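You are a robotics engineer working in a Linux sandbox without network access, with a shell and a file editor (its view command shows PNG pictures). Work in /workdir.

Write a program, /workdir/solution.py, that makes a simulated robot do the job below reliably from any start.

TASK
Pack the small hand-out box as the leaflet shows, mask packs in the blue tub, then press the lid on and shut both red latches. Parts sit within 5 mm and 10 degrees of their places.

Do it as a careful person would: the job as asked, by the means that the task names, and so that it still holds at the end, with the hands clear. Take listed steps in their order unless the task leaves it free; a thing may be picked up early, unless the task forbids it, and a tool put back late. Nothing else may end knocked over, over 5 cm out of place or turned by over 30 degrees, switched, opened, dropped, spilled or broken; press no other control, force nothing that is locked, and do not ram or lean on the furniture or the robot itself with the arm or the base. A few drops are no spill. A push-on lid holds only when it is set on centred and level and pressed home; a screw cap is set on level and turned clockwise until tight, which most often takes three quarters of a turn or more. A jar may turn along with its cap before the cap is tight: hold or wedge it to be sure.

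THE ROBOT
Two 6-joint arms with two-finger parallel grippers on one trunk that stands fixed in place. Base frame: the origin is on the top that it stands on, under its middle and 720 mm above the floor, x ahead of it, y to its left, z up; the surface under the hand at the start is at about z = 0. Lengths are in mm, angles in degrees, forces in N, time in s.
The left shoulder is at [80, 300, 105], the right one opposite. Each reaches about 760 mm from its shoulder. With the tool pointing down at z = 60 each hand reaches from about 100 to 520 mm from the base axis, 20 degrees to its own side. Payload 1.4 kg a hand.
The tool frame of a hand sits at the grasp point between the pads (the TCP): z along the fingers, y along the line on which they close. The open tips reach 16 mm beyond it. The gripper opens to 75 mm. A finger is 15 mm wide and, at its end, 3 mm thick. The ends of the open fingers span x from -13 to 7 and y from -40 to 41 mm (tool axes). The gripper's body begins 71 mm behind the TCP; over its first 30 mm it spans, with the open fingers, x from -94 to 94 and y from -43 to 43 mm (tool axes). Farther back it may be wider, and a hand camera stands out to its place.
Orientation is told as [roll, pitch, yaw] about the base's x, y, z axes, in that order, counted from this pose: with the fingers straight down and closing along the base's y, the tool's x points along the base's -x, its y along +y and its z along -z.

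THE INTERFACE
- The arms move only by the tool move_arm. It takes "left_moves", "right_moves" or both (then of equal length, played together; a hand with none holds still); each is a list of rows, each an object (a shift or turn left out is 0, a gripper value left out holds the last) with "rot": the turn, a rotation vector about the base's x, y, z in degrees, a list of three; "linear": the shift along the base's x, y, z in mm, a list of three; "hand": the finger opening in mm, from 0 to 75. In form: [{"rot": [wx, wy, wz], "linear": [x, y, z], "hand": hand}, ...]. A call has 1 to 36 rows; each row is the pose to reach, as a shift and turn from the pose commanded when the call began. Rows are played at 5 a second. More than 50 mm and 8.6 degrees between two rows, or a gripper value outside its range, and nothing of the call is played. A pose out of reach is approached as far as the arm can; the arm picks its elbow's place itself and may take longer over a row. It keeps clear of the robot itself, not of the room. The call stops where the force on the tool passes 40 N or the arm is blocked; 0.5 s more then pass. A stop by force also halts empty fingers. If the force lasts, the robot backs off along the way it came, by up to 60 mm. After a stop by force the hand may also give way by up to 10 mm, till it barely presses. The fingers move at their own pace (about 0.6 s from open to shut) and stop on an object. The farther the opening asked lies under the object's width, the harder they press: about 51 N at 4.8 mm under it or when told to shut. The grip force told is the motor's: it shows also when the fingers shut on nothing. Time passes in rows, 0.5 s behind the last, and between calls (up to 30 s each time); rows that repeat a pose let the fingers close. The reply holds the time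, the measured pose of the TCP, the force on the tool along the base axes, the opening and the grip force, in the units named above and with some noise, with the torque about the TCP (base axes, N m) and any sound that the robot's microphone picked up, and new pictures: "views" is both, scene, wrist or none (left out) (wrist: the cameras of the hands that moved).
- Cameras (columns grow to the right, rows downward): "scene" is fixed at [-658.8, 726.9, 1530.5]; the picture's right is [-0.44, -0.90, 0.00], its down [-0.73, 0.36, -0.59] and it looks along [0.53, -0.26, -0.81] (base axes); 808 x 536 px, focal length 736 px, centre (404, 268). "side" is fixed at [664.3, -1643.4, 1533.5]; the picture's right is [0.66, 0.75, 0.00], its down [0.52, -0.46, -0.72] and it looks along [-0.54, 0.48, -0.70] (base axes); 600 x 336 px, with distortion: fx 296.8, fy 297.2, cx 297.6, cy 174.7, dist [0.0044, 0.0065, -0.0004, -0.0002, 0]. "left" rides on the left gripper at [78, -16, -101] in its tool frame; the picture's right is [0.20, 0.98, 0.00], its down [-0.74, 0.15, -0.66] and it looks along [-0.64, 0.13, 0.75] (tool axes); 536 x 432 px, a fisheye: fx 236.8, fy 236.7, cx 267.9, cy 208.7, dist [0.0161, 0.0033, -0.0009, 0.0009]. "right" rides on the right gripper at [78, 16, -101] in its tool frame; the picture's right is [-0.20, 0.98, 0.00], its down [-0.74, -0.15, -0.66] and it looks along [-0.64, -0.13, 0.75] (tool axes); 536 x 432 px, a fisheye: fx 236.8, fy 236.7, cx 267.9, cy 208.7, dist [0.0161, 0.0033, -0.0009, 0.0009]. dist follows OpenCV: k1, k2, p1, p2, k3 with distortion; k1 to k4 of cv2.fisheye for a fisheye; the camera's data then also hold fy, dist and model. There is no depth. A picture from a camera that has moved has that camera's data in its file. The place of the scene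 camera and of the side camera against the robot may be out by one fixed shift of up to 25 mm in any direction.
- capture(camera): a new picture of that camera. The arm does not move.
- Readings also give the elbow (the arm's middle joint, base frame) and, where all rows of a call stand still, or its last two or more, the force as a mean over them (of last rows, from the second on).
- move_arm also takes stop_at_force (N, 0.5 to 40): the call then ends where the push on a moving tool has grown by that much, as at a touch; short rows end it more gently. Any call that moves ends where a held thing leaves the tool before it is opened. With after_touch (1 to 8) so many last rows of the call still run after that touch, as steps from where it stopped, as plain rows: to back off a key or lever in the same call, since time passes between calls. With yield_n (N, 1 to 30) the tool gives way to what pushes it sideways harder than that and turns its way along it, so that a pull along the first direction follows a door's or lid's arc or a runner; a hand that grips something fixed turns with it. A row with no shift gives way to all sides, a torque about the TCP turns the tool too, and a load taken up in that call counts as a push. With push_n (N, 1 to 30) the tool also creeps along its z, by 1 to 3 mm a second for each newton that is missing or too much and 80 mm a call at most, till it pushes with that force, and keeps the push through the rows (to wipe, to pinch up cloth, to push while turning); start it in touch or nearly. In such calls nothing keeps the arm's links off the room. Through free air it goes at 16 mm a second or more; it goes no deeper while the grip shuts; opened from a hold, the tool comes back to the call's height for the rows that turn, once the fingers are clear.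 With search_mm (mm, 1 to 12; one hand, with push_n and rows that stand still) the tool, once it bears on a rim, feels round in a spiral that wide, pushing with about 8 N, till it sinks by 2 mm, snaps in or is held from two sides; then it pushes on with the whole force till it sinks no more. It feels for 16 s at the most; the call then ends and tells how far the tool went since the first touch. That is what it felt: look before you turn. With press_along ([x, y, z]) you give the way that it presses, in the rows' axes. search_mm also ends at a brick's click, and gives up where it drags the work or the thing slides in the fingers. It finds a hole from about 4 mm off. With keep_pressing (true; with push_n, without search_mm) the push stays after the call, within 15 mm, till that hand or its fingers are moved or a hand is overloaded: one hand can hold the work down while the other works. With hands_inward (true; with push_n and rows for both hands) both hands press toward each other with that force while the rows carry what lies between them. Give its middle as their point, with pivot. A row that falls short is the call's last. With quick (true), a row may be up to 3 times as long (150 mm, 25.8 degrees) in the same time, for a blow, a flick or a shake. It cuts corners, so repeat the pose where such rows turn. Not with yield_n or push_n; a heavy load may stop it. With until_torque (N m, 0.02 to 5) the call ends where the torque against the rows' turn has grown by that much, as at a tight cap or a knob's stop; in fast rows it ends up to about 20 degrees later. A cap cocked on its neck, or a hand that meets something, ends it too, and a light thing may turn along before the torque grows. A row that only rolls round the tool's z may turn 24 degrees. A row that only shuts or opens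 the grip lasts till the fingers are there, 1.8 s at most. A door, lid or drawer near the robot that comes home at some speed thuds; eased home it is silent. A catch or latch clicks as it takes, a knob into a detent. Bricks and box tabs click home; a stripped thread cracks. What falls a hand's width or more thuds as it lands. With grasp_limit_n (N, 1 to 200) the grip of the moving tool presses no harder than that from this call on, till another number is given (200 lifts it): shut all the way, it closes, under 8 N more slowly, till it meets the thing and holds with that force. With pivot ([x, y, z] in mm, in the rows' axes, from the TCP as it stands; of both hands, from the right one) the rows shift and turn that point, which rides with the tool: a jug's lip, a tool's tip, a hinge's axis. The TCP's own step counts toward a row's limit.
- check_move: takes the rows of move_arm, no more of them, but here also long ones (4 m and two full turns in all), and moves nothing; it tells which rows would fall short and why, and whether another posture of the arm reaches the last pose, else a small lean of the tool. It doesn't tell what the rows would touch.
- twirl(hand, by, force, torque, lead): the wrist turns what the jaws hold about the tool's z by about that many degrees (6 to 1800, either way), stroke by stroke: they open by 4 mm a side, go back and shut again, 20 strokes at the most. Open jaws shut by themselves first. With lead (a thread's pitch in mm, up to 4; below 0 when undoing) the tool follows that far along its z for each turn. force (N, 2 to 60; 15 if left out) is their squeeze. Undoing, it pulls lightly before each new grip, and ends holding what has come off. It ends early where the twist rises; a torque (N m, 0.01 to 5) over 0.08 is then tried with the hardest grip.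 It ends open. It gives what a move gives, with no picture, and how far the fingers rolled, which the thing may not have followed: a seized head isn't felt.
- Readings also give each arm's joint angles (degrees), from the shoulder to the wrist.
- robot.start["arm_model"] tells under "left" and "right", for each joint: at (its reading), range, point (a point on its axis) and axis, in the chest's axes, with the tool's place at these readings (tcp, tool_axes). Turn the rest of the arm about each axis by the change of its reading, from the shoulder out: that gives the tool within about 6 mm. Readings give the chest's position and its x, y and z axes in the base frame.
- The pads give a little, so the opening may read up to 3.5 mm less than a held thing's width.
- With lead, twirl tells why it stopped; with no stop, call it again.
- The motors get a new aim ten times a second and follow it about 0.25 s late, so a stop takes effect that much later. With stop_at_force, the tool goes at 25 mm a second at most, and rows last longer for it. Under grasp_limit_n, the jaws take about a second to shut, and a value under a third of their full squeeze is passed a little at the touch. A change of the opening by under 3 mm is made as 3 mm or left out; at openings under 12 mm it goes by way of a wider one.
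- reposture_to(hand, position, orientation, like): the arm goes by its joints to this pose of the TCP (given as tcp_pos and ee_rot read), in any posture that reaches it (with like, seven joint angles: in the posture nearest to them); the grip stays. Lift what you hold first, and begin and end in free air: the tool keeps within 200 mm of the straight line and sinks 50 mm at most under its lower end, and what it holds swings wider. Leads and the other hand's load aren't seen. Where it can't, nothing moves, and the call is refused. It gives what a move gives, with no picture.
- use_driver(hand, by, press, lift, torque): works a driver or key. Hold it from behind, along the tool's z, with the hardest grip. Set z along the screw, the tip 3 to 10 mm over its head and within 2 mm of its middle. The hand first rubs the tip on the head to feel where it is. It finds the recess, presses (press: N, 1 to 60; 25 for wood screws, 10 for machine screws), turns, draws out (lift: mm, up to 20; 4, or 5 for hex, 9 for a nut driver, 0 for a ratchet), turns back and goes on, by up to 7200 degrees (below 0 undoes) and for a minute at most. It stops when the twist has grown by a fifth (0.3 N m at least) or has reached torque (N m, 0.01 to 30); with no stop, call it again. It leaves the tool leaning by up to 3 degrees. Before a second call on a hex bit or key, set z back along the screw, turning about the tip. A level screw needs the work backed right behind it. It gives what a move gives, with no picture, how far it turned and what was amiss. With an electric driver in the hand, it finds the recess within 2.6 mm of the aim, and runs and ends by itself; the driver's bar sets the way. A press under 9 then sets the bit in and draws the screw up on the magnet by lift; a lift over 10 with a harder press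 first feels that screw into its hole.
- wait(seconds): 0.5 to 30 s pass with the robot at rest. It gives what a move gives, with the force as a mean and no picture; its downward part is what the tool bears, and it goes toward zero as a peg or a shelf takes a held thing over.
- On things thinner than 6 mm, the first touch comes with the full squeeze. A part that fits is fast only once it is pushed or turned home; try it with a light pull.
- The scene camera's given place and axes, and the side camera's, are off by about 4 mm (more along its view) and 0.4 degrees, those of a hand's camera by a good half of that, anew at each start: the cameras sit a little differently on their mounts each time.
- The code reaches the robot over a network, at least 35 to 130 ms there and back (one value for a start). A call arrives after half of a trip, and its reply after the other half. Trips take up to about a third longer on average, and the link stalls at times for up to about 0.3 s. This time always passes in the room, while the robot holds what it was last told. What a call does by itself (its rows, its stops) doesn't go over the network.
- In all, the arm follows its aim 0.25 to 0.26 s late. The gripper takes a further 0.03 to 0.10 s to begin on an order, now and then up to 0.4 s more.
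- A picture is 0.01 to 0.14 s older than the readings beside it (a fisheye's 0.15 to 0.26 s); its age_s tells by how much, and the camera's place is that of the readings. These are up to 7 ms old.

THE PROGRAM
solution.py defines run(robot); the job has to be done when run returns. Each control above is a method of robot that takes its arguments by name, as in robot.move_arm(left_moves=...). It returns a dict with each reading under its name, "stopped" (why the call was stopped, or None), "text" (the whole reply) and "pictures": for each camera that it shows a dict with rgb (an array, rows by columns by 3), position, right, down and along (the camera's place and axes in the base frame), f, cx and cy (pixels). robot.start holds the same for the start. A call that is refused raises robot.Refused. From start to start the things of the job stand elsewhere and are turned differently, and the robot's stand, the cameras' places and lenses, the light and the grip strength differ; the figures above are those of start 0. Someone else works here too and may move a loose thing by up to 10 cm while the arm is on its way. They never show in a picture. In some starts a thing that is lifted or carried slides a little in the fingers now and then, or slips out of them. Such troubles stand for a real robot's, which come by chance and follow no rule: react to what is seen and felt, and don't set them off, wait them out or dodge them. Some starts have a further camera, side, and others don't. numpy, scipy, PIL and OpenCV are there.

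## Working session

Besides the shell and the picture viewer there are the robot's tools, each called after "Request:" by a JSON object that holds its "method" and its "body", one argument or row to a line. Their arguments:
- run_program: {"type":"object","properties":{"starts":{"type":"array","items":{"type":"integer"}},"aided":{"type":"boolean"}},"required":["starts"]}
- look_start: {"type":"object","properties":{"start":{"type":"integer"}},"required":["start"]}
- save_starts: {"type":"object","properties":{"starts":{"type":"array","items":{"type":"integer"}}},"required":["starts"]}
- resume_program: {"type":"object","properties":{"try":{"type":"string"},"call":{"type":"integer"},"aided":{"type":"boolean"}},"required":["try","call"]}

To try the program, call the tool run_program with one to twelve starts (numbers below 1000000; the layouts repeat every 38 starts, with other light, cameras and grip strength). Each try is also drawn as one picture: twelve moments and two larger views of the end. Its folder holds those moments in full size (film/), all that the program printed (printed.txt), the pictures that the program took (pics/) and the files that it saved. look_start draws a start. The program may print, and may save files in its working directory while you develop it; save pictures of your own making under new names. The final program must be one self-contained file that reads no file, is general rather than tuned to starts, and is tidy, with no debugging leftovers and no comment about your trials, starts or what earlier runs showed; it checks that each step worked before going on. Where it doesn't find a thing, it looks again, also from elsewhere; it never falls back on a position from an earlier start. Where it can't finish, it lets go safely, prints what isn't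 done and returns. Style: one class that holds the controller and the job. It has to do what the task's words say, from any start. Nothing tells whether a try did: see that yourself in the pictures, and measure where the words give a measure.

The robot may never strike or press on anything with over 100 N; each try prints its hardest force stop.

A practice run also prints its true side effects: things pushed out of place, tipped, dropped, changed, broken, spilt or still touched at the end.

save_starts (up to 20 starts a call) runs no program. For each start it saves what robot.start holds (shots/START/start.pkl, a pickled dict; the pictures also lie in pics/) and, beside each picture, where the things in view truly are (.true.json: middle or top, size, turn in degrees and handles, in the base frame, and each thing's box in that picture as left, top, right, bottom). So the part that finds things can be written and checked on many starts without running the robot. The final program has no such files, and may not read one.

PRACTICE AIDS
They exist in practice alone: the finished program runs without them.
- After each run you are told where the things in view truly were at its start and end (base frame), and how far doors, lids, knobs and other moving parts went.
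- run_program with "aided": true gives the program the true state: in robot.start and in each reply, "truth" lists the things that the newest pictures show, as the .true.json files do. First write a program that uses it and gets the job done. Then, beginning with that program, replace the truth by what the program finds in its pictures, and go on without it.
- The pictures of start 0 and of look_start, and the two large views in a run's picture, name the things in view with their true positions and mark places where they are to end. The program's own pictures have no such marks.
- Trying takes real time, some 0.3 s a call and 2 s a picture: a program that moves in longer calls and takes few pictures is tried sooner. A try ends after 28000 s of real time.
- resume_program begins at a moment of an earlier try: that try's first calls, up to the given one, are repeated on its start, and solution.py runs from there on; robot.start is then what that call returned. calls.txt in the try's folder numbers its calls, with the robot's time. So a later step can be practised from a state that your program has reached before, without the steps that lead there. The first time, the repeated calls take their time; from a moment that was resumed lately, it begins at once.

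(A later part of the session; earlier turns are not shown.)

```bash
cd /workdir/dev; cat job.py
```

```text
from plan import *

# ---------------------------------------------------------------- the job

ORDER = ('tub', 'mask', 'wipes', 'bottle', 'lid')
# Where each kind belongs: what takes it, and its places there.
PLACES = {'tub': ('box', [flat(-79, 0, 0, 4)]), 'mask': ('tub', [flat(0, y, 0, 3) for y in SLOTS]),
          'wipes': ('box', [flat(33.3, y, 0, 4) for y in SLOTS]), 'bottle': ('box', [flat(103.2, y, 0, 4) for y in SLOTS]),
          'lid': ('box', [flat(0, 0, 0, SEAT)])}
SQUEEZE = {'tub': 25, 'mask': 20, 'wipes': 32, 'bottle': 25, 'lid': 50}
# Where a thing that has caught on an edge is aimed in the next tries.
DODGES = [(0, 0, 0), (0, 0, 0), (2, 2, 0), (-2, -2, 0)]
# The joints' stiffness in N m per radian.
STIFFNESS = np.array([200, 300, 300, 10, 12, 7])
# Poses to look over the table from, as polar() takes them.
VIEWS = [(-15, 330, 300, -28, 100), (-55, 330, 300, -28, 100), (-50, 260, 165, 0, 0), (-45, 330, 300, -28, -100),
         (-10, 330, 300, -28, -100), (0, 230, 260, -25, 0)]
VIEWS = {'left': [(65, 300, 290, -27, 100), (25, 300, 290, -27, 100)] + VIEWS + [(35, 160, 160, -3, 40)],
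         'right': [(5, 300, 290, -27, 100)] + VIEWS + [(10, 160, 160, -3, 40)]}
# Where an idle hand waits: drawn in, or reaching out when the other hand works near the arms' feet.
PARK = {'left': [(50, 160, 230, -27, 0), (40, 330, 230, -27, 0)], 'right': [(28, 160, 230, -27, 0), (22, 330, 230, -27, 0)]}
# So many steps may be spent on each part of the job.
PATIENCE = 12


class Setback(Exception):
    """A step can't be taken to its end. The next one starts from what is known then."""


def paced(poses, speed):
    """The way along the poses, in steps that start and end gently."""
    steps = np.array([gap(b, a) for a, b in zip(poses, poses[1:])])
    lengths = np.maximum(norm(steps[:, :3] * (1, 1, 1.7)) / 46, norm(steps[:, 3:]) / 8) / speed + 1e-6
    run, n = np.r_[0, np.cumsum(lengths)], 1
    while True:
        rates = np.minimum(np.minimum(np.arange(1, n + 1) / 3, np.arange(n, 0, -1) / 4), 1)
        if rates.sum() >= run[-1]:
            break
        n += 1
    ends = np.cumsum(rates) * run[-1] / rates.sum()
    return poses[:1] + [nudge(poses[k], steps[k] * (s - run[k]) / lengths[k]) for s, k in zip(ends, np.searchsorted(run[1:-1], ends))]


def stepped(poses):
    """The poses after the first, with more between them where a step is too long for one row."""
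    rows = []
    for a, b in zip(poses, poses[1:]):
        d = gap(b, a)
        n = int(max(norm(d[:3]) / 48, norm(d[3:]) / 8.2)) + 1
        rows += [nudge(a, d * k / n) for k in range(1, n + 1)]
    return rows


class Packer:
    """Drives the arms and does the job."""

    def __init__(self, robot):
        self.robot, self.reply = robot, robot.start
        self.scene = Planner(robot.start)
        self.slack = {hand: np.zeros(6) for hand in SIDE}
        self.parked, self.heard, self.last_seen = {}, set(), {}
        self.home, self.astray, self.unlatched = None, False, list(turns('lid'))

    def note(self, *what):  #D
        self.robot.write('%d %.0f' % (self.robot.calls, self.reply['t']), *[np.round(w, 1) if isinstance(w, (np.ndarray, float)) else w for w in what])  #D

    # ------------------------------------------------------------ moving

    def read(self, hand):
        return read_pose(self.reply, hand)

    def tool(self, hand):
        """Where a tool really is."""
        return nudge(self.scene.true_pose(hand, ik(hand, self.read(hand))), self.slack[hand])

    def reading(self, hand, T):
        """What a tool's pose reads when it really is at T."""
        return fk(hand, np.clip(self.scene.joints_for(hand, nudge(T, -self.slack[hand])), LOW, HIGH))

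    def width(self, hand):
        return self.reply[hand + '_width']

    def held(self, hand):
        return next((thing for thing in self.scene.things if thing.holder == hand and thing.grip), None)

    def bulk(self, hand):
        """Points on a hand and on its load."""
        thing, points = self.held(hand), hand_points(self.width(hand))
        return np.vstack([points, thing_points(thing, thing.T) + (0, 0, 0, 20 * thing.knocked)]) if thing else points

    def force(self, hand):
        return np.array(self.reply.get(hand + '_mean force', self.reply[hand + '_ft_force']))

    def touch(self, hand):
        """The growth of force that tells a touch: the straighter the elbow, the more of the joints' friction shows as force."""
        return float(6.4 / max(np.sin(np.radians(ik(hand, self.read(hand))[2] - 14)), 0.4))

    def play(self, hand, poses, width=None, look=False, **stops):
        """Sends an arm along poses, given as it reads them; the first stands for where it is. Tells whether it got through."""
        base, poses = poses[0], stepped(poses + poses[-1:] * (3 if look else 0))
        self.parked.pop(hand, None)
        while poses:
            rows = np.array([gap(T, base) for T in poses[:36]])
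            rows = rows[np.cumsum(norm(rows[:, 3:]) > 170) == 0]
            moves = [dict(linear=row[:3].tolist(), rot=row[3:].tolist()) for row in rows]
            if width is not None:
                moves[0]['hand'] = float(np.clip(width, 0, 75))
            base, poses = poses[len(rows) - 1], poses[len(rows):]
            self.reply = self.robot.move_arm(**{hand + '_moves': moves}, views='wrist' if look and not poses else 'none', **stops)
            self.heard.update(re.findall(r'\w+', ' '.join(re.findall('heard:.*', self.reply['text']))))
            short = self.reply['stopped'] or 'out of reach' in self.reply['text']
            if short:  #D
                self.note('stop', str(self.reply['stopped'] or [r for k, r in self.reply.items() if 'reach' in k])[:85], gap(self.read(hand), base), self.reply[hand + '_ft_force'])  #D
            self.mind_load(hand)
            if short:
                return False
        return True

    def mind_load(self, hand):
        """Checks that the fingers still have their load. If not, it is to be looked for."""
        thing = self.held(hand)
        if thing and 'left the tool' in (self.reply['stopped'] or ''):
            self.reply = self.robot.wait(seconds=1)
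        if thing and self.width(hand) < 0.45 * thing.grip.thickness:
            self.note('SLIPPED', thing.kind, self.tool(hand)[:3, 3], self.heard)  #D
            self.forget(thing, self.tool(hand))
            raise Setback(f'a {thing.kind} slipped out of the fingers')

    def go(self, hand, way, speed=1.0, width=None, look=False, wind=False):
        """Takes a tool through true poses. With wind, the wrist ends turning the way that it will turn when the hand goes down,
        so that its friction doesn't hold it back then."""
        poses, ending = [self.read(hand)] + [self.reading(hand, T) for T in way], []
        if wind:
            q = ik(hand, poses.pop())
            first, *ending = [fk(hand, q + np.eye(6)[3] * share * min(4, HIGH[3] - q[3])) for share in (1, 0.6, 0.2, 0)]
            poses.append(first)
        return self.play(hand, paced(poses, speed) + ending, width, look)

    def travel(self, hand, goal, width=None, look=False, wind=False):
        """Goes over the things on the table to a pose."""
        for _ in range(3):
            way = self.scene.route(hand, self.tool(hand), self.scene.eased(hand, goal), self.bulk(hand))
            if self.go(hand, way[1:], 1.0, width, look, wind) or norm(gap(self.tool(hand), way[-1])) < 25:
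                return
            if 'other arm' in self.reply['text'] and other(hand) in self.parked:
                self.park(other(hand), not self.parked[other(hand)])
            else:
                self.lift(hand, 30)
        raise Setback(f'the {hand} arm is hindered')

    def lift(self, hand, rise, look=False):
        """Goes straight up, at least until the hand is clear of all on the table."""
        self.go(hand, self.scene.climb(hand, self.tool(hand), self.bulk(hand), rise)[1:], look=look)

    def sink(self, hand, goal):
        """Goes down to a pose near by, for a picture from there."""
        self.glide(hand, self.scene.eased(hand, goal), 10, look=True, gently=8)

    def glide(self, hand, goal, pace=6.0, look=False, gently=None):
        """Goes straight to a pose near by. With gently, it stops at that much more than a touch."""
        start = self.read(hand)
        d = gap(self.reading(hand, goal), start)
        n = int(max(norm(d[:3]) / pace, norm(d[3:]) / 4)) + 4
        rates = np.minimum(np.minimum(np.arange(1, n + 1), np.arange(n, 0, -1)), 4)
        shares = np.r_[0, np.cumsum(rates) / rates.sum(), 1]
        stops = {} if gently is None else dict(stop_at_force=self.touch(hand) + gently)
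        return self.play(hand, [nudge(start, d * share) for share in shares], look=look, **stops)

    def line_up(self, hand, goal, height, within):
        """Creeps down from a height until the tool is right over goal(0). Joints that keep moving one way trail least."""
        for rise in height - np.arange(0, 7, 2):
            free = self.glide(hand, goal(rise), 2, gently=8)
            off = gap(self.tool(hand), goal(rise))
            self.note('   line', off)  #D
            if not free or norm(off[:2]) < within and norm(off[3:]) < within:
                break

    def wiggle(self, hand, radius):
        """Rubs round in two circles, twisting a little and bearing down lightly."""
        start = self.read(hand)
        swell = [(a, radius * min(a / 120, 1, (720 - a) / 120)) for a in range(0, 721, 40)]
        self.play(hand, [start] + [nudge(start, np.r_[r * rz(a)[:2, 0], -4, 0, 0, r * rz(1.5 * a)[1, 0] / 4]) for a, r in swell])

    def press(self, hand, slant, rest, sound):
        """Presses down ever harder, and sideways by the share slant, until a sound is heard. rest is the force read in free air.
        The command leads by as much as the joints give, so that the fingertips stay where they are."""
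        start = lead = self.read(hand)
        q = ik(hand, start)
        points, axes, tool = chain(hand, q)
        levers = np.cross(axes, apply(tool, (0, 0, TIP)) - points) / 1000
        felt = deeper = 0
        for force in (7, 11, 15, 19, 23, 27, 30, 32):
            if sound in self.heard or norm(self.force(hand)) > 33 or start[2, 3] - self.read(hand)[2, 3] > 18:
                break
            push = slant * np.clip(felt + 2, 0, force) - UP * force
            d = gap(raised(fk(hand, q + np.degrees(levers @ push / STIFFNESS)), -deeper), lead)
            if not self.play(hand, [nudge(lead, d * share) for share in (0, 0.3, 0.7, 1, 1, 1)]):
                return
            lead, felt = nudge(lead, d), (self.force(hand) - rest)[2]
            self.note('   press', force, deeper, self.force(hand) - rest, gap(self.read(hand), start))  #D
            deeper += np.clip((force - felt) / 4, -2, 2)
        self.play(hand, paced([lead, start], 0.3))

    def fingers(self, hand, width, **limit):
        self.play(hand, [self.read(hand)] * 3, width, **limit)

    def park(self, hand, reaching=False):
        if self.parked.get(hand) != reaching:
            self.travel(hand, polar(hand, *PARK[hand][reaching]))
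            self.parked[hand] = reaching

    # ------------------------------------------------------------ looking

    def shot(self, hand):
        if hand not in self.reply['pictures']:
            self.play(hand, [self.read(hand)], look=True)
        return self.scene.shot(hand, self.reply)

    def look(self, hand, *unsure):
        """Brings the estimate up to date from a hand's picture. Things that are gone from their places are forgotten."""
        shot = self.shot(hand)
        lost = self.scene.follow(shot, unsure)
        self.slack[hand] = shot.slack
        self.note('look', shot.slack, ' '.join('%s%.2f/%d' % (t.kind[:2] + '*' * bool(t.holder), *s) for t, s in shot.shares.items() if s[1] > 14 and (s[0] < 0.6 or t.holder or s[1] > 100)), 'LOST' * len(lost))  #D
        self.robot.looked(self, shot)  #D
        for thing in lost:
            if not thing.packed and thing.kind != 'box':
                self.forget(thing, thing.T)
        if self.scene.kit()[0] in lost:
            self.astray = True
            raise Setback('the box is not where it was')
        return lost

    def forget(self, thing, T):
        self.last_seen[thing.kind] = T[:3, 3]
        self.scene.remove(thing)

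    def scan(self, hand, views):
        """Pictures from some of the poses that look over the table."""
        self.park(other(hand))
        shots = []
        for view in views:
            self.travel(hand, polar(hand, *view), 0, look=True)
            shots.append(self.shot(hand))
        return shots

    def survey(self):
        """Finds all the things, and how the arms and cameras differ from their readings."""
        scene = self.scene
        shots = self.scan('left', VIEWS['left']) + self.scan('right', VIEWS['right'])
        box = scene.add('box', np.eye(4), (1, 1, 0.3, 0.1, 0.1, 1))
        if not scene.find_box(shots):
            scene.remove(box)
            raise Setback('the box was not found')
        for kind in COUNTS:
            scene.find(shots, kind)
        tips = [scene.add('fingers', np.eye(4), np.full(6, 0.3)) for _ in SIDE]
        for thing, hand in zip(tips, SIDE):
            thing.holder = hand
        scene.fit(shots, scene.things, (6, 4, 3, 3))
        for thing in tips:
            scene.remove(thing)
        self.note('survey', *[(t.kind, t.T[:2, 3].round().tolist(), round(heading(t.T))) for t in scene.things])  #D

    def sweep(self, spot):
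        """Takes picture after picture of the table, beginning round a spot. Yields the latest few."""
        def distance(choice):
            T = polar(choice[0], *choice[1])
            ray = T[:3, :3] @ (-0.35, 0, 1)
            return norm((T[:3, 3] - ray * T[2, 3] / ray[2] - spot)[:2]) + 100 * (choice[0] in self.parked)

        shots = []
        for hand, view in sorted([(hand, view) for hand in SIDE for view in VIEWS[hand]], key=distance):
            shots += self.scan(hand, [view])
            if not self.astray:
                self.look(hand)
            if len(shots) > 1:
                yield shots[-4:]

    def search(self, kind):
        """Looks for a thing of a kind that is missing, first near where one was last seen."""
        known = len(self.all(kind))
        for shots in self.sweep(self.last_seen.pop(kind, 0)):
            self.scene.find(shots, kind)
            if len(self.all(kind)) > known:
                return
        raise Setback(f'a {kind} was not found')

    def find_kit(self):
        """Looks for the box, open or closed, after it has been moved."""
        scene, was = self.scene, self.scene.kit()[0]
        for shots in self.sweep(was.T[:3, 3]):
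            if scene.find_box(shots) if was.kind == 'box' else scene.find_closed(shots):
                self.astray = False
                return
        raise Setback('the box was not found')

    # ------------------------------------------------------------ carrying
< truncated lines 299-406 >
...al(0) @ thing.T))  #D
            if self.height(hand, thing, goal) < to + within:
                return True
        return False

    def enter(self, hand, thing, frame, place, slants):
        """Brings a thing a little way into the mouth of its place. Tells whether it went in. A slant is an end and an angle:
        a pack goes in with that end first, leans it on the slot's wall, and is levelled there."""
        entry = ENTRY[thing.kind]

        def goal(end, angle, shift):
            return self.aim(thing, frame, slanted(place, end, angle, shift))

        end, angle = next((slant for slant in slants if self.scene.can_visit(
            hand, thing, [goal(*slant, -4.5)(rise) for rise in (entry - 16, entry + 9)])), (0, 0))
        self.note('   slant', end, angle)  #D
        self.hover(hand, thing, goal(end, angle, -4.5), entry)
        self.come_over(hand, thing, goal(end, angle, -4.5), entry)
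        if not self.lower(hand, thing, goal(end, angle, -4.5), entry - 16, 5):
            return False
        for angle, shift in ((angle, 4), (0, 6)) if end else ():
            self.glide(hand, goal(end, angle, shift)(entry - 15), 3, gently=3)
            self.note('   leant', gap(self.tool(hand) @ thing.T, goal(end, angle, 0)(entry - 15) @ thing.T))  #D
        return True

    def insert(self, hand, thing, frame, place):
        """Lowers a carried thing into its place on the frame. Tells whether it stands as deep as it should."""
        goal, inward = self.aim(thing, frame, place), -np.sign(place[0, 0])
        slants = [(inward, 12), (-inward, 12), (inward, 8), (-inward, 8)]
        for dodge in DODGES:
            hooked = thing.kind == 'wipes' or thing.kind == 'mask' and thing.knocked
            if self.enter(hand, thing, frame, pose(dodge) @ place, slants * hooked):
                self.lower(hand, thing, goal, -4, 8)
                if self.height(hand, thing, goal) < 8.5:
                    return True
            thing.knocked = True
            self.hover(hand, thing, goal, ENTRY[thing.kind])
            swung = norm(gap(inv(thing.T), thing.grip.G)[3:])
            if swung > 15 and thing.kind != 'bottle' or not self.scene.can_visit(hand, thing, [goal(0), goal(ENTRY[thing.kind])]):
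                break
        return False

    def seat(self, hand, lid, box, place):
        """Sets the lid on the box and presses it home. The lid hides the box, so the box is first looked at from either side."""
        goal = self.aim(lid, box, place)
        for _ in range(2):
            sides = [self.aim(lid, box, pose((0, y, 0)) @ place) for y in (-110, 110)]
            for side in sorted(sides, key=lambda side: norm(gap(side(0), self.tool(hand))[:2])):
                self.hover(hand, lid, side, 25)
            self.travel(hand, self.scene.aloft(hand, goal(30), self.bulk(hand)), wind=True)
            self.come_over(hand, lid, goal, ENTRY['lid'])
            rest = self.force(hand)
            self.heard.clear()
            self.glide(hand, goal(-4), 4, gently=0)
            for radius in (0, 6, 11):
                if radius:
                    self.wiggle(hand, radius)
                self.note('   lid at', radius, gap(self.tool(hand) @ lid.T, goal(0) @ lid.T))  #D
                if self.height(hand, lid, goal) < 6:
                    self.press(hand, np.zeros(3), rest, 'snap')
                if 'snap' in self.heard:
                    return True
        return False

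    def stand(self, hand, thing, frame, place):
        """Stands a carried thing on a free spot."""
        goal = self.aim(thing, frame, place)
        if thing.knocked:
            self.travel(hand, self.scene.aloft(hand, goal(40), self.bulk(hand)), wind=True)
            self.sink(hand, goal(35))
        else:
            self.hover(hand, thing, goal, 10)
            self.come_over(hand, thing, goal, 10)
        self.lower(hand, thing, goal, -4, 8, (0, 1, 5))
        T = self.tool(hand) @ thing.T
        self.let_go(hand, thing, [flat(*T[:2, 3], heading(T), place[2, 3])])

    def let_go(self, hand, thing, guesses):
        """Opens the hand a little, lifts it off to one side and sees in which of the guessed poses the thing has come to rest."""
        scene = self.scene
        scene.release(thing, self.tool(hand), (2, 2, 1.5, 2, 1.5, 2))
        self.fingers(hand, thing.grip.thickness + 2 * (10 if thing.kind == 'lid' else RELEASE))
        way = scene.climb(hand, self.tool(hand), self.bulk(hand), 35)
        asides = np.array([scene.eased(hand, pose(y * way[-1][:3, 1] * (1, 1, 0) + 10 * UP) @ way[-1]) for y in (-80, 80)])
        self.go(hand, way[1:] + [asides[np.argmin(scene.visit_costs(hand, asides, Room([]), 30, 0))]], look=True)
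        self.scene.shaken()
        self.judge(hand, thing, guesses)

    def judge(self, hand, thing, guesses):
        """Finds from the newest picture how a thing rests, and whether that is in its place."""
        container = self.container(thing.kind)
        before = container.T
        self.look(hand, thing)
        shot = self.shot(hand)
        shot.slack = self.slack[hand]
        if not self.scene.settle(shot, thing, [container.T @ inv(before) @ T for T in guesses]):
            self.note('NOT SEEN', shot.tried)  #D
            self.forget(thing, thing.T)
            return
        shift, turn = self.misfit(thing, thing.T)
        thing.packed = 'snap' in self.heard if thing.kind == 'lid' else norm(shift) < 6 and turn < 8
        if thing.packed and thing.kind != 'lid':
            self.scene.tie(thing, container, self.nearest_place(thing.kind, thing.T))
        self.note('rests', shift, turn, thing.packed, shot.tried)  #D
        self.robot.looked(self, shot)  #D

    def restings(self, thing, T):
        """The ways a thing near T may rest at its place: right, or a pack with one end up on the slot's wall."""
        place = self.nearest_place(thing.kind, T)
        angle = np.degrees(np.arcsin((ENTRY[thing.kind] - 6) / 100))
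        return [place] + [slanted(place, end, angle, -5) for end in (1, -1) if thing.kind in ('mask', 'wipes')]

    def deliver(self, hand, thing, place):
        """Packs a carried thing."""
        if not (self.seat if thing.kind == 'lid' else self.insert)(hand, thing, self.container(thing.kind), place):
            raise Setback(f'a {thing.kind} would not go in')
        self.let_go(hand, thing, self.restings(thing, self.tool(hand) @ thing.T))

    def set_aside(self, thing):
        """Stands a carried thing on the table near by."""
        if thing.knocked and thing.kind != 'bottle':
            thing.T = inv(thing.grip.G)
        self.park(other(thing.holder))
        self.stand(thing.holder, thing, None, self.scene.aside(thing.holder, thing, self.tool(thing.holder)))

    def drag(self, carry, squeeze):
        """Slides a thing over the table."""
        hand, thing = carry.hand, carry.thing
        if not self.reach(carry):
            return
        self.fingers(hand, 0, grasp_limit_n=squeeze)
        hold = inv(thing.T) @ self.tool(hand)
        d = gap(carry.place @ carry.turn, thing.T)
        self.go(hand, [raised(nudge(thing.T, d * f), 1) @ hold for f in np.linspace(0.1, 1, 10)], 0.35)
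        self.glide(hand, carry.place @ carry.turn @ hold)
        T = self.tool(hand) @ inv(hold)
        self.note('dragged', gap(T, carry.place @ carry.turn))  #D
        self.fingers(hand, self.scene.opening(thing, carry.lean) + 4)
        thing.T = flat(*T[:2, 3], heading(T), thing.T[2, 3])
        self.scene.doubt(thing, STANDING / 2, anew=True)
        self.glide(hand, self.tool(hand) @ pose((0, 0, -30)), 10, look=True)
        self.look(hand)

    def advance(self, kind):
        """Makes one trip toward packing the things of a kind. One that sits askew in the box is seen to first."""
        places, loose = self.vacant(kind), self.loose(kind)
        askew = [thing for thing in loose if self.scene.in_box(thing)]
        carry = self.scene.choose(askew or loose, places)
        if carry.cost == np.inf:
            next(self.sweep((askew or loose)[0].T[:3, 3]))
            raise Setback(f'a {kind} is out of reach')
        carry.thing.tries[carry.hand] += 1
        final = any(carry.place is place for place in places)
        frame = self.container(kind) if final else self.all('box')[0] if carry.place[2, 3] > 9 else None
        place = (inv(frame.T) if frame else np.eye(4)) @ carry.place @ carry.end_turn
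        self.note('====', kind, carry.hand, carry.cost, 'lean', carry.lean, 'at', carry.grip.at, carry.thing.T[:2, 3], '->', place[:3, 3], 'drag' * carry.drag)  #D
        if carry.drag:
            self.drag(carry, 10)
        elif self.take(carry):
            if final:
                self.deliver(carry.hand, carry.thing, place)
            else:
                self.stand(carry.hand, carry.thing, frame, place)

    # ------------------------------------------------------------ the latches

    def sight(self, hand, lid, turn):
        """Looks at a latch. Returns its hinge and its angle; the angle is None if the latch doesn't show."""
        shot = self.shot(hand)
        self.scene.doubt(lid, (3, 3, 0.3, 0.1, 0.1, 0.8))
        self.look(hand)
        expected = lid.T @ turn @ HINGE
        hinge, angle, share = self.scene.sight_latch(shot, expected)
        self.note('latch', angle, (inv(expected) @ hinge)[:3, 3], share)  #D
        if share < 0.6:
            return expected, None
        if norm(gap(hinge, expected)) > 8:
            lid.T = hinge @ inv(turn @ HINGE)
        return hinge, angle

    def swing(self, hand, hinge, R):
        """Lifts a latch up to its catch with the side of the closed fingers."""
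        self.go(hand, [hinge @ before_latch(R, 45)], 0.4)
        self.glide(hand, hinge @ before_latch(R, 30))
        if not self.glide(hand, hinge @ before_latch(R, 0), 5, gently=3) and gap(self.tool(hand), hinge @ before_latch(R, 0))[2] > 4:
            return
        self.glide(hand, hinge @ pose((2, 0, 0)) @ behind_latch(R, -12))
        end = hinge @ pose((-3, 0, 0)) @ behind_latch(R, 88)
        arc = [self.reading(hand, hinge @ behind_latch(R, angle)) for angle in range(-10, 89, 7)]
        if self.play(hand, [self.read(hand)] + arc):
            self.glide(hand, end)
        self.note('   swung', overhang(R), hinge[:3, :3].T @ gap(self.tool(hand), end)[:3], self.force(hand))  #D
        self.glide(hand, pose(18 * hinge[:3, 0]) @ self.tool(hand))

    def fasten(self, lid, turn):
        """Shuts one latch: swings it up, then presses on its lip. Tells whether it is home."""
        hinge = lid.T @ turn @ HINGE
        _, hand, swinging, pressing = self.scene.latching(hinge)
        self.note('==== latch', hand, hinge[:2, 3])  #D
        self.park(other(hand), bool(hinge[0, 3] < 200))
        self.heard.clear()
        self.travel(hand, hinge @ before_latch(swinging, 70), 0, look=True)
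        hinge, angle = self.sight(hand, lid, turn)
        if angle is None:
            return False
        if angle < 72:
            self.swing(hand, hinge, swinging)
        self.travel(hand, raised(hinge @ on_latch(pressing, 82), 20), look=True)
        hinge, angle = self.sight(hand, lid, turn)
        if 'click' not in self.heard and (angle or 0) > 68:
            def goal(rise):
                return raised(hinge @ on_latch(pressing, min(angle, 86)), rise)

            self.line_up(hand, goal, 12, 1.5)
            rest = self.force(hand)
            self.glide(hand, goal(-5), 3, gently=0)
            self.note('   touch', hinge[:3, :3].T @ gap(self.tool(hand), goal(0))[:3])  #D
            self.press(hand, -0.42 * hinge[:3, 0], rest, 'click')
            self.lift(hand, 20, look=True)
            angle = self.sight(hand, lid, turn)[1]
        return 'click' in self.heard and (angle or 0) > 62

    def shift_box(self, carry):
        """Slides the closed box by the bar on its lid."""
        if carry.cost == np.inf:
            raise Setback('the bar on the lid is out of reach')
        lid = carry.thing
        self.note('==== room', carry.hand, carry.cost, gap(carry.place, lid.T))  #D
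        lid.tries[carry.hand] += 1
        try:
            self.drag(carry, SQUEEZE['lid'])
        finally:
            lid.T = lid.T @ inv(carry.turn)

    def close(self):
        """Makes one move toward shutting the latches. From now on the lid stands for the whole box."""
        lid = self.all('lid')[0]
        if self.home is None:
            self.home, lid.tries = lid.T, dict.fromkeys(SIDE, 0)
            for thing in [thing for thing in self.scene.things if thing is not lid]:
                self.scene.remove(thing)
        carry = self.scene.make_room(lid, self.unlatched)
        if carry:
            self.shift_box(carry)
            return
        self.unlatched.reverse()
        if self.fasten(lid, self.unlatched[0]):
            self.unlatched.pop(0)

    def displaced(self):
        """Whether the closed box stands well off its place."""
        off = np.zeros(6) if self.home is None else gap(self.all('lid')[0].T, self.home)
        return bool(norm(off[:2]) > 32 or abs(off[5]) > 20)

    # ------------------------------------------------------------ the whole job

    def load(self):
        return next((thing for thing in self.scene.things if thing.holder), None)

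    def missing(self):
        """What is still to be done, in its order."""
        parts = [kind for kind in ORDER for _ in range(COUNTS[kind] - sum(thing.packed for thing in self.all(kind)))]
        return parts * ('lid' in parts) + ['latch'] * len(self.unlatched) + ['box back in its place'] * self.displaced()

    def step(self):
        """Does the next thing that the job needs."""
        kind = self.missing()[0]
        if not self.scene.things:
            self.survey()
        elif self.astray:
            self.find_kit()
        elif self.load():
            self.set_aside(self.load())
        elif kind == 'latch':
            self.close()
        elif kind not in ORDER:
            self.shift_box(self.scene.bring_home(self.all('lid')[0], self.home))
        elif self.last_seen or not self.loose(kind):
            self.search(next(iter(self.last_seen), kind))
        else:
            self.advance(kind)

    def attempt(self, action, *args):
        try:
            action(*args)
        except (Setback, self.robot.Refused) as why:
            self.note('SETBACK', why)  #D
            print('Setback:', why)

    def run(self):
        steps = Counter()
        while self.missing() and steps[len(self.missing())] < PATIENCE:
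            self.robot.checkpoint(self)  #D
            steps[len(self.missing())] += 1
            self.attempt(self.step)
        self.robot.checkpoint(self)  #D
        if self.load():
            self.attempt(self.set_aside, self.load())
        for hand in SIDE:
            self.attempt(self.park, hand)
        print('Not done: ' + ', '.join(self.missing()) if self.missing() else 'The box is packed and shut.')
```

```bash
cd /workdir/dev; sed -n 296,410p job.py
```

```text
        raise Setback('the box was not found')

    # ------------------------------------------------------------ carrying

    def all(self, kind):
        return self.scene.all(kind)

    def loose(self, kind):
        return [thing for thing in self.all(kind) if not thing.packed]

    def container(self, kind):
        return self.all(PLACES[kind][0])[0]

    def vacant(self, kind):
        """The places of a kind that are to be filled next: a row grows from its first thing on."""
        places = [self.container(kind).T @ T for T in PLACES[kind][1]]
        away = [min([norm(t.T[:2, 3] - T[:2, 3]) for t in self.all(kind) if t.packed], default=34) for T in places]
        free = [(a, T) for a, T in zip(away, places) if a > 17]
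        return [T for a, T in free if a < min(a for a, _ in free) + 17]

    def nearest_place(self, kind, T):
        places = self.container(kind).T @ np.array([place @ S for place in PLACES[kind][1] for S in turns(kind)])
        return min(places, key=lambda place: norm(gap(T, place)))

    def misfit(self, thing, T):
        """How far a thing at T is from its nearest place: the shift of its middle, and the turn in degrees."""
        middle, place = pose(thing.bounds.mean(0)), self.nearest_place(thing.kind, T)
        off = gap(T @ middle, place @ middle)
        return off[:3], norm(off[3:5] if thing.kind == 'bottle' else off[3:])

    def reach(self, carry):
        """Brings the open hand down round a thing. Tells whether it got there."""
        hand, thing, grip, scene = carry.hand, carry.thing, carry.grip, self.scene
        thing.T = thing.T @ carry.turn
        self.park(other(hand))

        def goal(back):
            return pose(thing.T[:3, :3] @ grip.leaning(carry.lean) @ UP * back) @ thing.T @ grip.leaned(carry.lean)

        opening = scene.opening(thing, carry.lean)
        clear = apply(thing.T, thing.bounds[1])[2] - apply(thing.T, grip.at)[2] + grip.depth + 8
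        self.travel(hand, scene.aloft(hand, goal(clear), hand_points(opening)), opening, look=True, wind=True)
        scene.doubt(thing, (4, 4, 0.1, 0.1, 0.1, 3))
        if thing in self.look(hand):
            return False
        self.sink(hand, goal(clear + 6))
        scene.doubt(thing, (1, 1, 0.1, 0.1, 0.1, 0.5))
        if thing in self.look(hand):
            return False
        self.note('   over', gap(self.tool(hand), goal(clear + 6)))  #D
        self.line_up(hand, goal, clear, 2.2)
        for _ in range(3):
            self.glide(hand, goal(0), 5, gently=2)
            off = gap(self.tool(hand), goal(0))
            self.note('   at', off)  #D
            if norm(off[:2]) < 3 and -4.5 < off[2] < 2.5:
                return True
        self.glide(hand, goal(clear), 10)
        return False

    def take(self, carry):
        """Picks a thing up. Tells whether the hand has it."""
        hand, thing, grip = carry.hand, carry.thing, carry.grip
        if not self.reach(carry):
            return False
        self.fingers(hand, 0, grasp_limit_n=SQUEEZE[thing.kind])
        self.note('grip', self.width(hand), self.reply[hand + '_gripper_force'])  #D
        if abs(self.width(hand) - grip.thickness + 1) > 5:
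            self.fingers(hand, self.scene.opening(thing, carry.lean))
            self.lift(hand, 35)
            self.scene.doubt(thing, STANDING / 2)
            return False
        self.scene.grasp(thing, hand, self.tool(hand), grip)
        return True

    def check_load(self, hand, thing):
        """Looks at a carried thing and what lies below it. Returns the things that are gone from their places."""
        was = thing.T  #D
        slid = self.scene.slid(self.shot(hand), thing)
        if not slid:
            self.scene.loosen([thing], thing.play(), apply(thing.T, thing.grip.at))
        lost = self.look(hand)
        self.note('   in hand', gap(thing.T, was), self.width(hand), 'SLID' * slid)  #D
        return lost

    @staticmethod
    def aim(thing, frame, place):
        """Tells for each height the tool's pose that holds a thing over a place on the frame (or on the table), as last seen."""
        return lambda rise: raised(frame.T @ place if frame else place, rise) @ inv(thing.T)

    def height(self, hand, thing, goal):
        return gap(self.tool(hand) @ thing.T, goal(0) @ thing.T)[2]

    def hover(self, hand, thing, goal, entry):
        """Carries a thing to above its goal, and looks."""
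        self.travel(hand, self.scene.aloft(hand, goal(entry + 9), self.bulk(hand)), look=True, wind=True)
        self.scene.shaken()
        return self.check_load(hand, thing)

    def come_over(self, hand, thing, goal, entry):
        """Brings a thing from there to just over the mouth of its place."""
        self.sink(hand, goal(entry + 9))
        self.check_load(hand, thing)
        self.note('   over', gap(self.tool(hand) @ thing.T, goal(0) @ thing.T))  #D
        self.line_up(hand, goal, entry + 3, 1.2)

    def lower(self, hand, thing, goal, to, within, pushes=(0, 1)):
        """Lowers a thing to a height over its goal, or until it stands. Tells whether it came within so much of that."""
        for push in pushes:
            self.glide(hand, goal(to), 4, gently=push)
            self.note('   down', to, gap(self.tool(hand) @ thing.T, goal(0) @ thing.T))  #D
            if self.height(hand, thing, goal) < to + within:
                return True
        return False
```

```bash
cd /workdir/dev; cat nt.sh; cat devrun.py; cat build.py; cat conf.json; ls ../runs/025_start22 ../runs/025_start22/film
```

```text
#!/bin/bash
# brief notes of a run
grep -E "rests|====|SLID|SLIP|ASIDE|NOT SEEN|lid at|latch|swung|heard|stop|LOST${2}" /workdir/runs/$1/notes.txt | grep -v -E "changed by as much|stops so far" | cut -c1-150
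from job import *
import pickle, json, os, traceback, time
np.set_printoptions(precision=1, suppress=True, linewidth=200)


def overlay(sc, shot, k=1.5):
    im = cv2.resize(shot.rgb, None, fx=k, fy=k, interpolation=cv2.INTER_CUBIC)
    e = sc.measure(shot, sc.things, 3)
    for z, c in zip(e['uv'], e['good']):
        cv2.circle(im, tuple(np.round(((z + .5) * k - .5) * 16).astype(int)), 11, (255, 0, 255) if c > 0.3 else (255, 255, 0), -1, cv2.LINE_AA, 4)
    return im


class Logged:
    def __init__(self, robot, steps):
        self.robot, self.start, self.Refused, self.calls, self.steps = robot, robot.start, robot.Refused, 0, steps
        self.job, self.began, self.minutes = None, time.time(), json.load(open('/workdir/dev/conf.json')).get('minutes', 26)
        os.makedirs('ck', exist_ok=True)
        os.makedirs('snap', exist_ok=True)
        os.makedirs('look', exist_ok=True)

    def __getattr__(self, name):
        def call(**kw):
            if time.time() - self.began > 60 * self.minutes:
                raise RuntimeError('out of time')
            r = getattr(self.robot, name)(**kw)
            self.calls += 1
            slim = dict(r, pictures={c: {k: v for k, v in p.items() if k != 'rgb'} for c, p in r['pictures'].items()})
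            with open('log.pkl', 'ab') as f:
                pickle.dump((self.calls, name, kw, slim), f)
            if r['pictures'] and self.job:
                pickle.dump(dump(dict(self.job.__dict__, robot=None, reply=None)), open('snap/%03d.pkl' % self.calls, 'wb'))
            sound = [l for l in r['text'].split('\n') if not l.startswith(('left', 'right', 'chest', 'head', 't:', 'stopped'))]
            if sound:
                self.write(self.calls, 'TEXT', sound)
            return r
        return call

    def write(self, *what):
        with open('notes.txt', 'a') as f:
            print(*what, file=f)

    def checkpoint(self, job):
        pickle.dump(dump(dict(job.__dict__, robot=None)), open('ck/%03d.pkl' % self.calls, 'wb'))

    def looked(self, job, shot):
        truth, sc = job.reply.get('truth') or [], job.scene
        box = [t for t in truth if 'box' in t['name']]
        held = job.held(shot.hand)
        if box and held and held.kind != 'lid' and job.all('box'):
            B = job.all('box')[0].T
            Bt = flat(*box[0]['centre'][:2], heading(B) + wrap(box[0]['yaw'] - heading(B), 180))
            T = inv(B) @ sc.place(held, shot)
            mid = apply(T, (0, 0, {'tub': 22, 'bottle': 33}.get(held.kind, 28)))
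            t = min(truth, key=lambda t: norm(apply(inv(Bt), t['centre']) - mid))
            self.write('      ERR', held.kind, (mid - apply(inv(Bt), t['centre'])).round(1), round(wrap(heading(B @ T) - t['yaw'], 180), 1), 'tilt', round(np.degrees(np.arccos(min(1, T[2, 2])))), t['tilt'], 'box', gap(B, Bt)[[0, 1, 5]].round(1), 'eye', unit(apply(inv(B), shot.T[:3, 3]) - mid).round(1))
        cv2.imwrite('look/%03d.jpg' % self.calls, overlay(job.scene, shot)[:, :, ::-1])


def dump(state):
    import io
    f = io.BytesIO()
    p = pickle.Pickler(f)
    p.persistent_id = lambda o: o.__name__ if isinstance(o, type) and globals().get(o.__name__) is o and o.__module__ == Packer.__module__ or isinstance(o, type) and o in (Thing, Planner, Grip, Carry, Shot) else None
    p.dump(state)
    return f.getvalue()


def load(path):
    import io
    u = pickle.Unpickler(io.BytesIO(pickle.load(open(path, 'rb'))))
    u.persistent_load = lambda name: globals()[name]
    state = u.load()
    for t in state['scene'].things:
        t.tries = getattr(t, 'tries', dict.fromkeys(SIDE, 0))
        t.marks, t.solids, t.clear_solids, t.bounds = MARKS[t.kind], SOLIDS[t.kind], CLEAR_SOLIDS.get(t.kind, []), BOUNDS[t.kind]
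    state.setdefault('astray', False)
    if isinstance(state['parked'], set): state['parked'] = dict.fromkeys(state['parked'], False)
    if len(state['scene'].things) > 1: state['home'] = None
    return state


def begin(robot, cls=None):
    conf = json.load(open('/workdir/dev/conf.json'))
    robot = Logged(robot, conf.get('steps', 60))
    global ORDER
    ORDER = conf.get('order', ORDER)
    SQUEEZE.update(conf.get('squeeze', {}))
    job = (cls or Packer).__new__(cls or Packer)
    if robot.start['t'] > 0.5:
        path = '/workdir/runs/%s/ck/%03d.pkl' % tuple(conf['resume'])
        job.__dict__.update(load(path if os.path.exists(path) else path.replace('/ck/', '/snap/')), robot=robot, reply=robot.start)
        robot.calls = conf['resume'][1]
    else:
        job.__init__(robot)
    robot.job = job
    return job


def run(robot):
    try:
        begin(robot).run()
    except Exception:
        print(traceback.format_exc())
import re, sys, os
seen = set()
def load(name):
    if name in seen: return ''
    seen.add(name)
    out = []
    for line in open(f'/workdir/dev/{name}.py'):
        m = re.match(r'from (\w+) import \*', line)
        out.append(load(m.group(1)) if m and os.path.exists(f'/workdir/dev/{m.group(1)}.py') else line)
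    return ''.join(out)
open('/workdir/solution.py', 'w').write(load(sys.argv[1]))
{"minutes": 45, "resume": ["023_start22", 258]}
../runs/025_start22:
calls.txt
ck
film
film.png
log.pkl
look
notes.txt
pics
printed.txt
snap
solution.py

../runs/025_start22/film:
00_0s.png
01_28s.png
02_81s.png
03_110s.png
04_159s.png
05_204s.png
06_289s.png
07_359s.png
08_504s.png
09_626s.png
10_817s.png
11_901s.png
```

```bash
cd /workdir/dev; cat core.py shapes.py
```

```text
import re
from collections import Counter

import cv2
import numpy as np
from scipy.spatial.transform import Rotation

# ---------------------------------------------------------------- poses (mm, degrees)

DOWN = np.diag([-1.0, 1.0, -1.0])
UP = np.array([0.0, 0.0, 1.0])


def rx(a):
    c, s = np.cos(np.radians(a)), np.sin(np.radians(a))
    return np.array([[1, 0, 0], [0, c, -s], [0, s, c]])


def ry(a):
    c, s = np.cos(np.radians(a)), np.sin(np.radians(a))
    return np.array([[c, 0, s], [0, 1, 0], [-s, 0, c]])


def rz(a):
    c, s = np.cos(np.radians(a)), np.sin(np.radians(a))
    return np.array([[c, -s, 0], [s, c, 0], [0, 0, 1]])


def rotv(v):
    return cv2.Rodrigues(np.radians(np.asarray(v, float)))[0]


def vec(R):
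    return np.degrees(Rotation.from_matrix(R).as_rotvec())


def pose(p=(0, 0, 0), R=None):
    T = np.eye(4)
    T[:3, 3] = p
    if R is not None:
        T[:3, :3] = R
    return T


def flat(x, y, yaw, z=0.0):
    return pose((x, y, z), rz(yaw))


def inv(T):
    return pose(-T[:3, :3].T @ T[:3, 3], T[:3, :3].T)


def apply(T, P):
    return np.asarray(P, float) @ T[:3, :3].T + T[:3, 3]


def nudge(T, d):
    """T shifted by d[:3] and turned about its own origin by d[3:], along the outer axes."""
    return pose(T[:3, 3] + d[:3], rotv(d[3:]) @ T[:3, :3])


def gap(A, B):
    """The nudge that takes B to A."""
    return np.r_[A[:3, 3] - B[:3, 3], vec(A[:3, :3] @ B[:3, :3].T)]


def raised(T, dz):
    return pose(UP * dz) @ T


def heading(T):
    return np.degrees(np.arctan2(T[1, 0], T[0, 0]))


def wrap(a, period=360.0):
    return (a + period / 2) % period - period / 2


def norm(v):
    return np.linalg.norm(v, axis=-1)


def unit(v):
    return v / (norm(v)[..., None] + 1e-9)


# ---------------------------------------------------------------- the arms

SIDE = {'left': 1.0, 'right': -1.0}
LOW = np.array([-148.0, -88, 28, -88, 2, -118])
HIGH = np.array([173.0, 118, 175, 88, 178, 118])
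UPPER, FORE, WRIST, HAND, CRANK = 264.0, (245.0, 60.0), 74.0, 166.3, 44.0


def shoulder(hand):
    return np.array([60.0, 300 * SIDE[hand], 105.0])


def chain(hand, q):
    """Joint points, joint axes and the tool's pose at the joint angles q."""
    s = SIDE[hand]
    R1 = rz(-s * q[0])
    R2, R3, R4 = R1 @ ry(q[1]), R1 @ ry(q[1] + q[2] - 90), R1 @ ry(q[1] + q[2] + q[3] - 180)
    R5 = R4 @ rx(s * (q[4] - 90))
    R = R5 @ rz(s * q[5]) @ DOWN
    p1 = shoulder(hand)
    p2 = p1 + R1[:, 0] * 20
    p3 = p2 + R2[:, 2] * UPPER
    p4 = p3 + R3[:, 0] * FORE[0] + R3[:, 2] * FORE[1]
    p5 = p4 - R4[:, 2] * WRIST
    axes = [-s * UP, R1[:, 1], R1[:, 1], R1[:, 1], s * R4[:, 0], s * R5[:, 2]]
    return np.array([p1, p2, p3, p4, p5, p5]), np.array(axes), pose(p5 + R[:, 2] * HAND + R[:, 0] * CRANK, R)


def fk(hand, q):
    return chain(hand, q)[2]


def ik(hand, T):
    """Joint angles for one or many tool poses, elbow up. Beyond the arm's length the elbow comes out straight."""
    s, R = SIDE[hand], T[..., :3, :3]
    x, y, z = np.moveaxis(T[..., :3, 3] - R[..., 2] * HAND - R[..., 0] * CRANK - shoulder(hand), -1, 0)
    yaw, M = np.arctan2(y, x), R * np.diag(DOWN)
    ahead = np.cos(yaw) * M[..., 0, 2] + np.sin(yaw) * M[..., 1, 2]
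    across = np.cos(yaw)[..., None] * M[..., 1, :] - np.sin(yaw)[..., None] * M[..., 0, :]
    pitch = np.arctan2(ahead, M[..., 2, 2])
    r, z = np.hypot(x, y) - 20 + WRIST * np.sin(pitch), z + WRIST * np.cos(pitch)
    d, f = np.hypot(r, z), np.hypot(*FORE)
    lean = np.arctan2(r, z) - np.arccos(np.clip((UPPER ** 2 + d * d - f * f) / (2 * UPPER * d), -1, 1))
    fore = np.arctan2(FORE[1], FORE[0]) - np.arctan2(z - UPPER * np.cos(lean), r - UPPER * np.sin(lean))
    roll, turn = np.arcsin(np.clip(-across[..., 2], -1, 1)), np.arctan2(across[..., 0], across[..., 1])
    return np.degrees(np.stack([-s * yaw, lean, fore - lean, pitch - fore, s * roll, s * turn], -1)) + (0, 0, 90, 90, 90, 0)


def margin(q):
    """Degrees left to the nearest end of a joint's range."""
    return np.minimum(q - LOW, HIGH - q).min(-1)


def polar(hand, out, r, z, pitch=0.0, turn=0.0):
    """A tool pose told from an arm's foot: bearing and turn count outward, pitch counts inward."""
    s = SIDE[hand]
    R = rz(s * out)
    return pose(shoulder(hand) * (1, 1, 0) + R[:, 0] * r + UP * z, R @ ry(pitch) @ rz(s * turn) @ DOWN)


def read_pose(reply, hand):
    R = Rotation.from_euler('xyz', reply[hand + '_ee_rot'], degrees=True).as_matrix()
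    return pose(reply[hand + '_tcp_pos'], R @ DOWN)


def other(hand):
    return 'left' if hand == 'right' else 'right'
from core import *

# ---------------------------------------------------------------- shapes

GREY, GREEN, BLUE, ORANGE, RED, DARK, LIGHT = range(7)


def rounded(l, w, r, z, n=4):
    a = np.radians(np.linspace(0, 90, n))
    q = np.c_[l - r + r * np.cos(a), w - r + r * np.sin(a)]
    q = np.vstack([q, q[::-1] * (-1, 1), -q, q[::-1] * (1, -1)])
    return np.c_[q, np.full(len(q), float(z))]


def ring(r, z):
    return rounded(r, r, r, z, 6)


def slab(x0, x1, y0, y1, z0, z1):
    return np.array([[x0, y0, z0], [x1, y1, z1]], float)


def corners(b):
    return np.array([[x, y, z] for x in b[:, 0] for y in b[:, 1] for z in b[:, 2]])


def pebble(b, r):
    """Points on a block whose edges are rounded."""
    ways = unit(np.indices((2, 2, 2)).reshape(3, -1).T[1:] * 1.0)
    return np.vstack([c + np.sign(c - b.mean(0)) * (ways - 1) * r for c in corners(b)])


# A mark is a colour, a half width, points and, for print on a side, the axes along which that side faces outward.

def outline(colour, *points, facing=None):
    """A convex body that is seen as a patch of one colour."""
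    return colour, 0.0, np.vstack(points).astype(float), facing


def line(half, *points, colour=GREY, facing=None):
    """A bright strip along a polyline."""
    return colour, half, np.vstack(points).astype(float), facing


# The lid's height on the box, a latch's hinge as told from the lid, and the latch's plate, lip and tab.
SEAT = 70.2
HINGE = pose((163, 0, -17))
LATCH = [slab(-1.5, 27.7, -35, 35, -1.5, 1.5), slab(25.2, 27.7, -33.3, 33.3, 0, 17.8), slab(24.9, 27.4, -21.6, 21.6, -11.2, 0)]
G = dict(br=13.1, ma=22.7, mb=20.2, mc=41.9, md=48.6, me=1.8, mf=14.5, wa=30.2, wb=16.7, wc=28.6, ba=9.9, bb=34.0, xa=-20.6, xb=87.2, xc=119.3, wz=28.2, rx=146.7, ry=105.0, rz=73.9, rr=13.8, pitch=34, ribz=19.8, ribz2=23.3, wl=45.7, ww=10.0, wr=4.0, wh=57.5, capr=8.7, capz=50.5, bh=65.4, tl=55.5, tw=94.5, tr=6, tbl=52.9, tbw=92.4, tz=18.0, th=41.9, mw=8.5, ml=49.6, hx=158, hz=59, px=184.5, pz=51.7, lx=190.0, lz=68.3, lw=33.8, lw2=29.6, ll=154, lwid=111, lh=6, lr=16, s1=40.8, s2=76.6, sl=121.8, sh=8.0, hl=60.5, hw=8.7, hz0=26.3, hz1=36, sw=7.6, hi=49.8, hb=8.2, hr=2.3, hr2=1, hl2=59.9, hw2=8.4, f0=2.6, f1=7.3, f2=24, fz=16.5, fk=-9)
def marks(G):
    g = type('g', (), G)
    ribs = np.arange(-2.5, 3) * g.pitch
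    latch = np.array([[x, s * y, z] for x, y, z in ((g.hx, g.lw, g.hz), (g.px, g.lw, g.pz), (g.lx, g.lw2, g.lz)) for s in (1, -1)])
    r = g.wr
    return {
    'box': [line(2.3, rounded(g.rx, g.ry, g.rr, g.rz), (g.rx, g.ry - g.rr, g.rz))] + [line(1.5, (x, -92, g.wz), (x, 92, g.wz)) for x in (g.xa, g.xb, g.xc)]
        + [line(3.5, (-12, y, g.ribz), (78, y, g.ribz)) for y in ribs] + [line(2.5, (95, y, g.ribz2), (111, y, g.ribz2)) for y in ribs]
        + [outline(RED, latch * (s, 1, 1)) for s in (1, -1)],
    'tub': [outline(DARK, rounded(g.tl, g.tw, g.tr, g.th), rounded(g.tbl, g.tbw, g.tr, 0))] + [line(4, (-40, y, g.tz), (40, y, g.tz)) for y in ribs],
    'mask': [outline(GREEN, rounded(g.ml, g.mw, 0.1, 56, 2))] + [outline(BLUE, corners(slab(-g.ma, g.ma, y, y, g.mb, g.mc)), facing=(0, 1, 0)) for y in (-9, 9)]
        + [outline(GREEN, corners(slab(-g.md, g.md, y, y, g.me, g.mf)), facing=(0, 1, 0)) for y in (-9, 9)],
    'wipes': [outline(BLUE, *[rounded(g.wl - i, g.ww - i, r - i + 0.5, z, 3) for i, z in ((r, 0), (0, r), (0, g.wh - r), (r, g.wh))])]
        + [outline(ORANGE, rounded(g.wa, g.wb, 6, y, 3)[:, [0, 2, 1]] + (0, 0, g.wc), facing=(0, 1, 0)) for y in (-10.5, 10.5)],
    'bottle': [outline(ORANGE, ring(g.capr, g.capz), ring(g.capr, g.bh))] + [line(1.8, ring(g.br, z), (g.br, 0, z), colour=ORANGE, facing=(1, 1, 0)) for z in (g.ba, g.bb)],
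    'lid': [outline(RED, pebble(slab(-g.hl, g.hl, -g.hw, g.hw, g.hz0, g.hz1), g.hr))]
        + [outline(RED, pebble(slab(s * g.hi, s * g.hl2, -g.hw2, g.hw2, g.hb, g.hz0 + 3), g.hr2)) for s in (1, -1)]
        + [outline(LIGHT, corners(slab(-g.sl, g.sl, y - g.sw, y + g.sw, g.sh, g.sh))) for y in (-g.s2, -g.s1, g.s1, g.s2)],
    'latch': [outline(RED, corners(part)) for part in LATCH],
    'fingers': [(DARK, -1.0, np.array([(5.1, -18.9, -42), (3.5, -6.3, -9), (4.3, -1.9, 16), (4.3, 1.9, 16), (3.5, 6.3, -9), (5.1, 18.9, -42)]), None)],
    }
MARKS = marks(G)
RIBS = np.arange(-2.5, 3) * 34.0
SLOTS = np.arange(-2, 3) * 34.0
SOLIDS = {
    'box': [slab(-122 + 100, -19, -97, 97, 0, 28), slab(85.7, 88.7, -97, 97, 0, 28), slab(117.8, 120.8, -97, 97, 0, 28)]
        + [slab(-20, 120, y - 3.5, y + 3.5, 0, 22) for y in RIBS] + [slab(157, 191, -35, 35, 51, 70), slab(-191, -157, -35, 35, 51, 70)],
    'tub': [slab(-56, -52, -95, 95, 0, 44), slab(52, 56, -95, 95, 0, 44), slab(-56, 56, -95, -91, 0, 44), slab(-56, 56, 91, 95, 0, 44)]
        + [slab(-53, 53, y - 4.5, y + 4.5, 0, 19) for y in RIBS],
    'mask': [slab(-50, 50, -9, 9, 0, 56)],
    'wipes': [slab(-44.5, 44.5, -10.5, 10.5, 0, 56), slab(-50, 50, -0.7, 0.7, 0, 56)],
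    'bottle': [slab(-12, 12, -12, 12, 0, 45), slab(-8.5, 8.5, -8.5, 8.5, 45, 66)],
    'lid': [slab(-59, 59, -7.5, 7.5, 27, 35), slab(-59, -51, -7.5, 7.5, 8, 27), slab(51, 59, -7.5, 7.5, 8, 27)],
    'latch': LATCH,
    'fingers': [slab(0, 0, 0, 0, 0, 0)],
}
CLEAR_SOLIDS = {
    'box': [slab(-150, -141, -107, 107, 0, 75), slab(141, 150, -107, 107, 0, 75), slab(-150, 150, -107, -99, 0, 75), slab(-150, 150, 99, 107, 0, 75)],
    'lid': [slab(-153, 153, -111, 111, 0, 7)],
}
BOUNDS = {kind: np.array([np.min(SOLIDS[kind] + CLEAR_SOLIDS.get(kind, []), (0, 1)), np.max(SOLIDS[kind] + CLEAR_SOLIDS.get(kind, []), (0, 1))])
          for kind in SOLIDS}
BOUNDS['box'] = slab(-150, 150, -107, 107, 0, 75)
# A finger's sections: place along the tool, back edge, thickness.
FINGER = ((16.5, -10, 2.8), (-9, -31, 7), (-38, -65, 18), (-54, -94, 24))


def finger(width, side, part):
    """Corners of one of the three convex pieces of a finger, in tool axes."""
    return np.array([[x, side * (width / 2 + y), z] for z, back, thick in FINGER[part:part + 2]
                     for x in (7.5, back) for y in (0, thick)])
```

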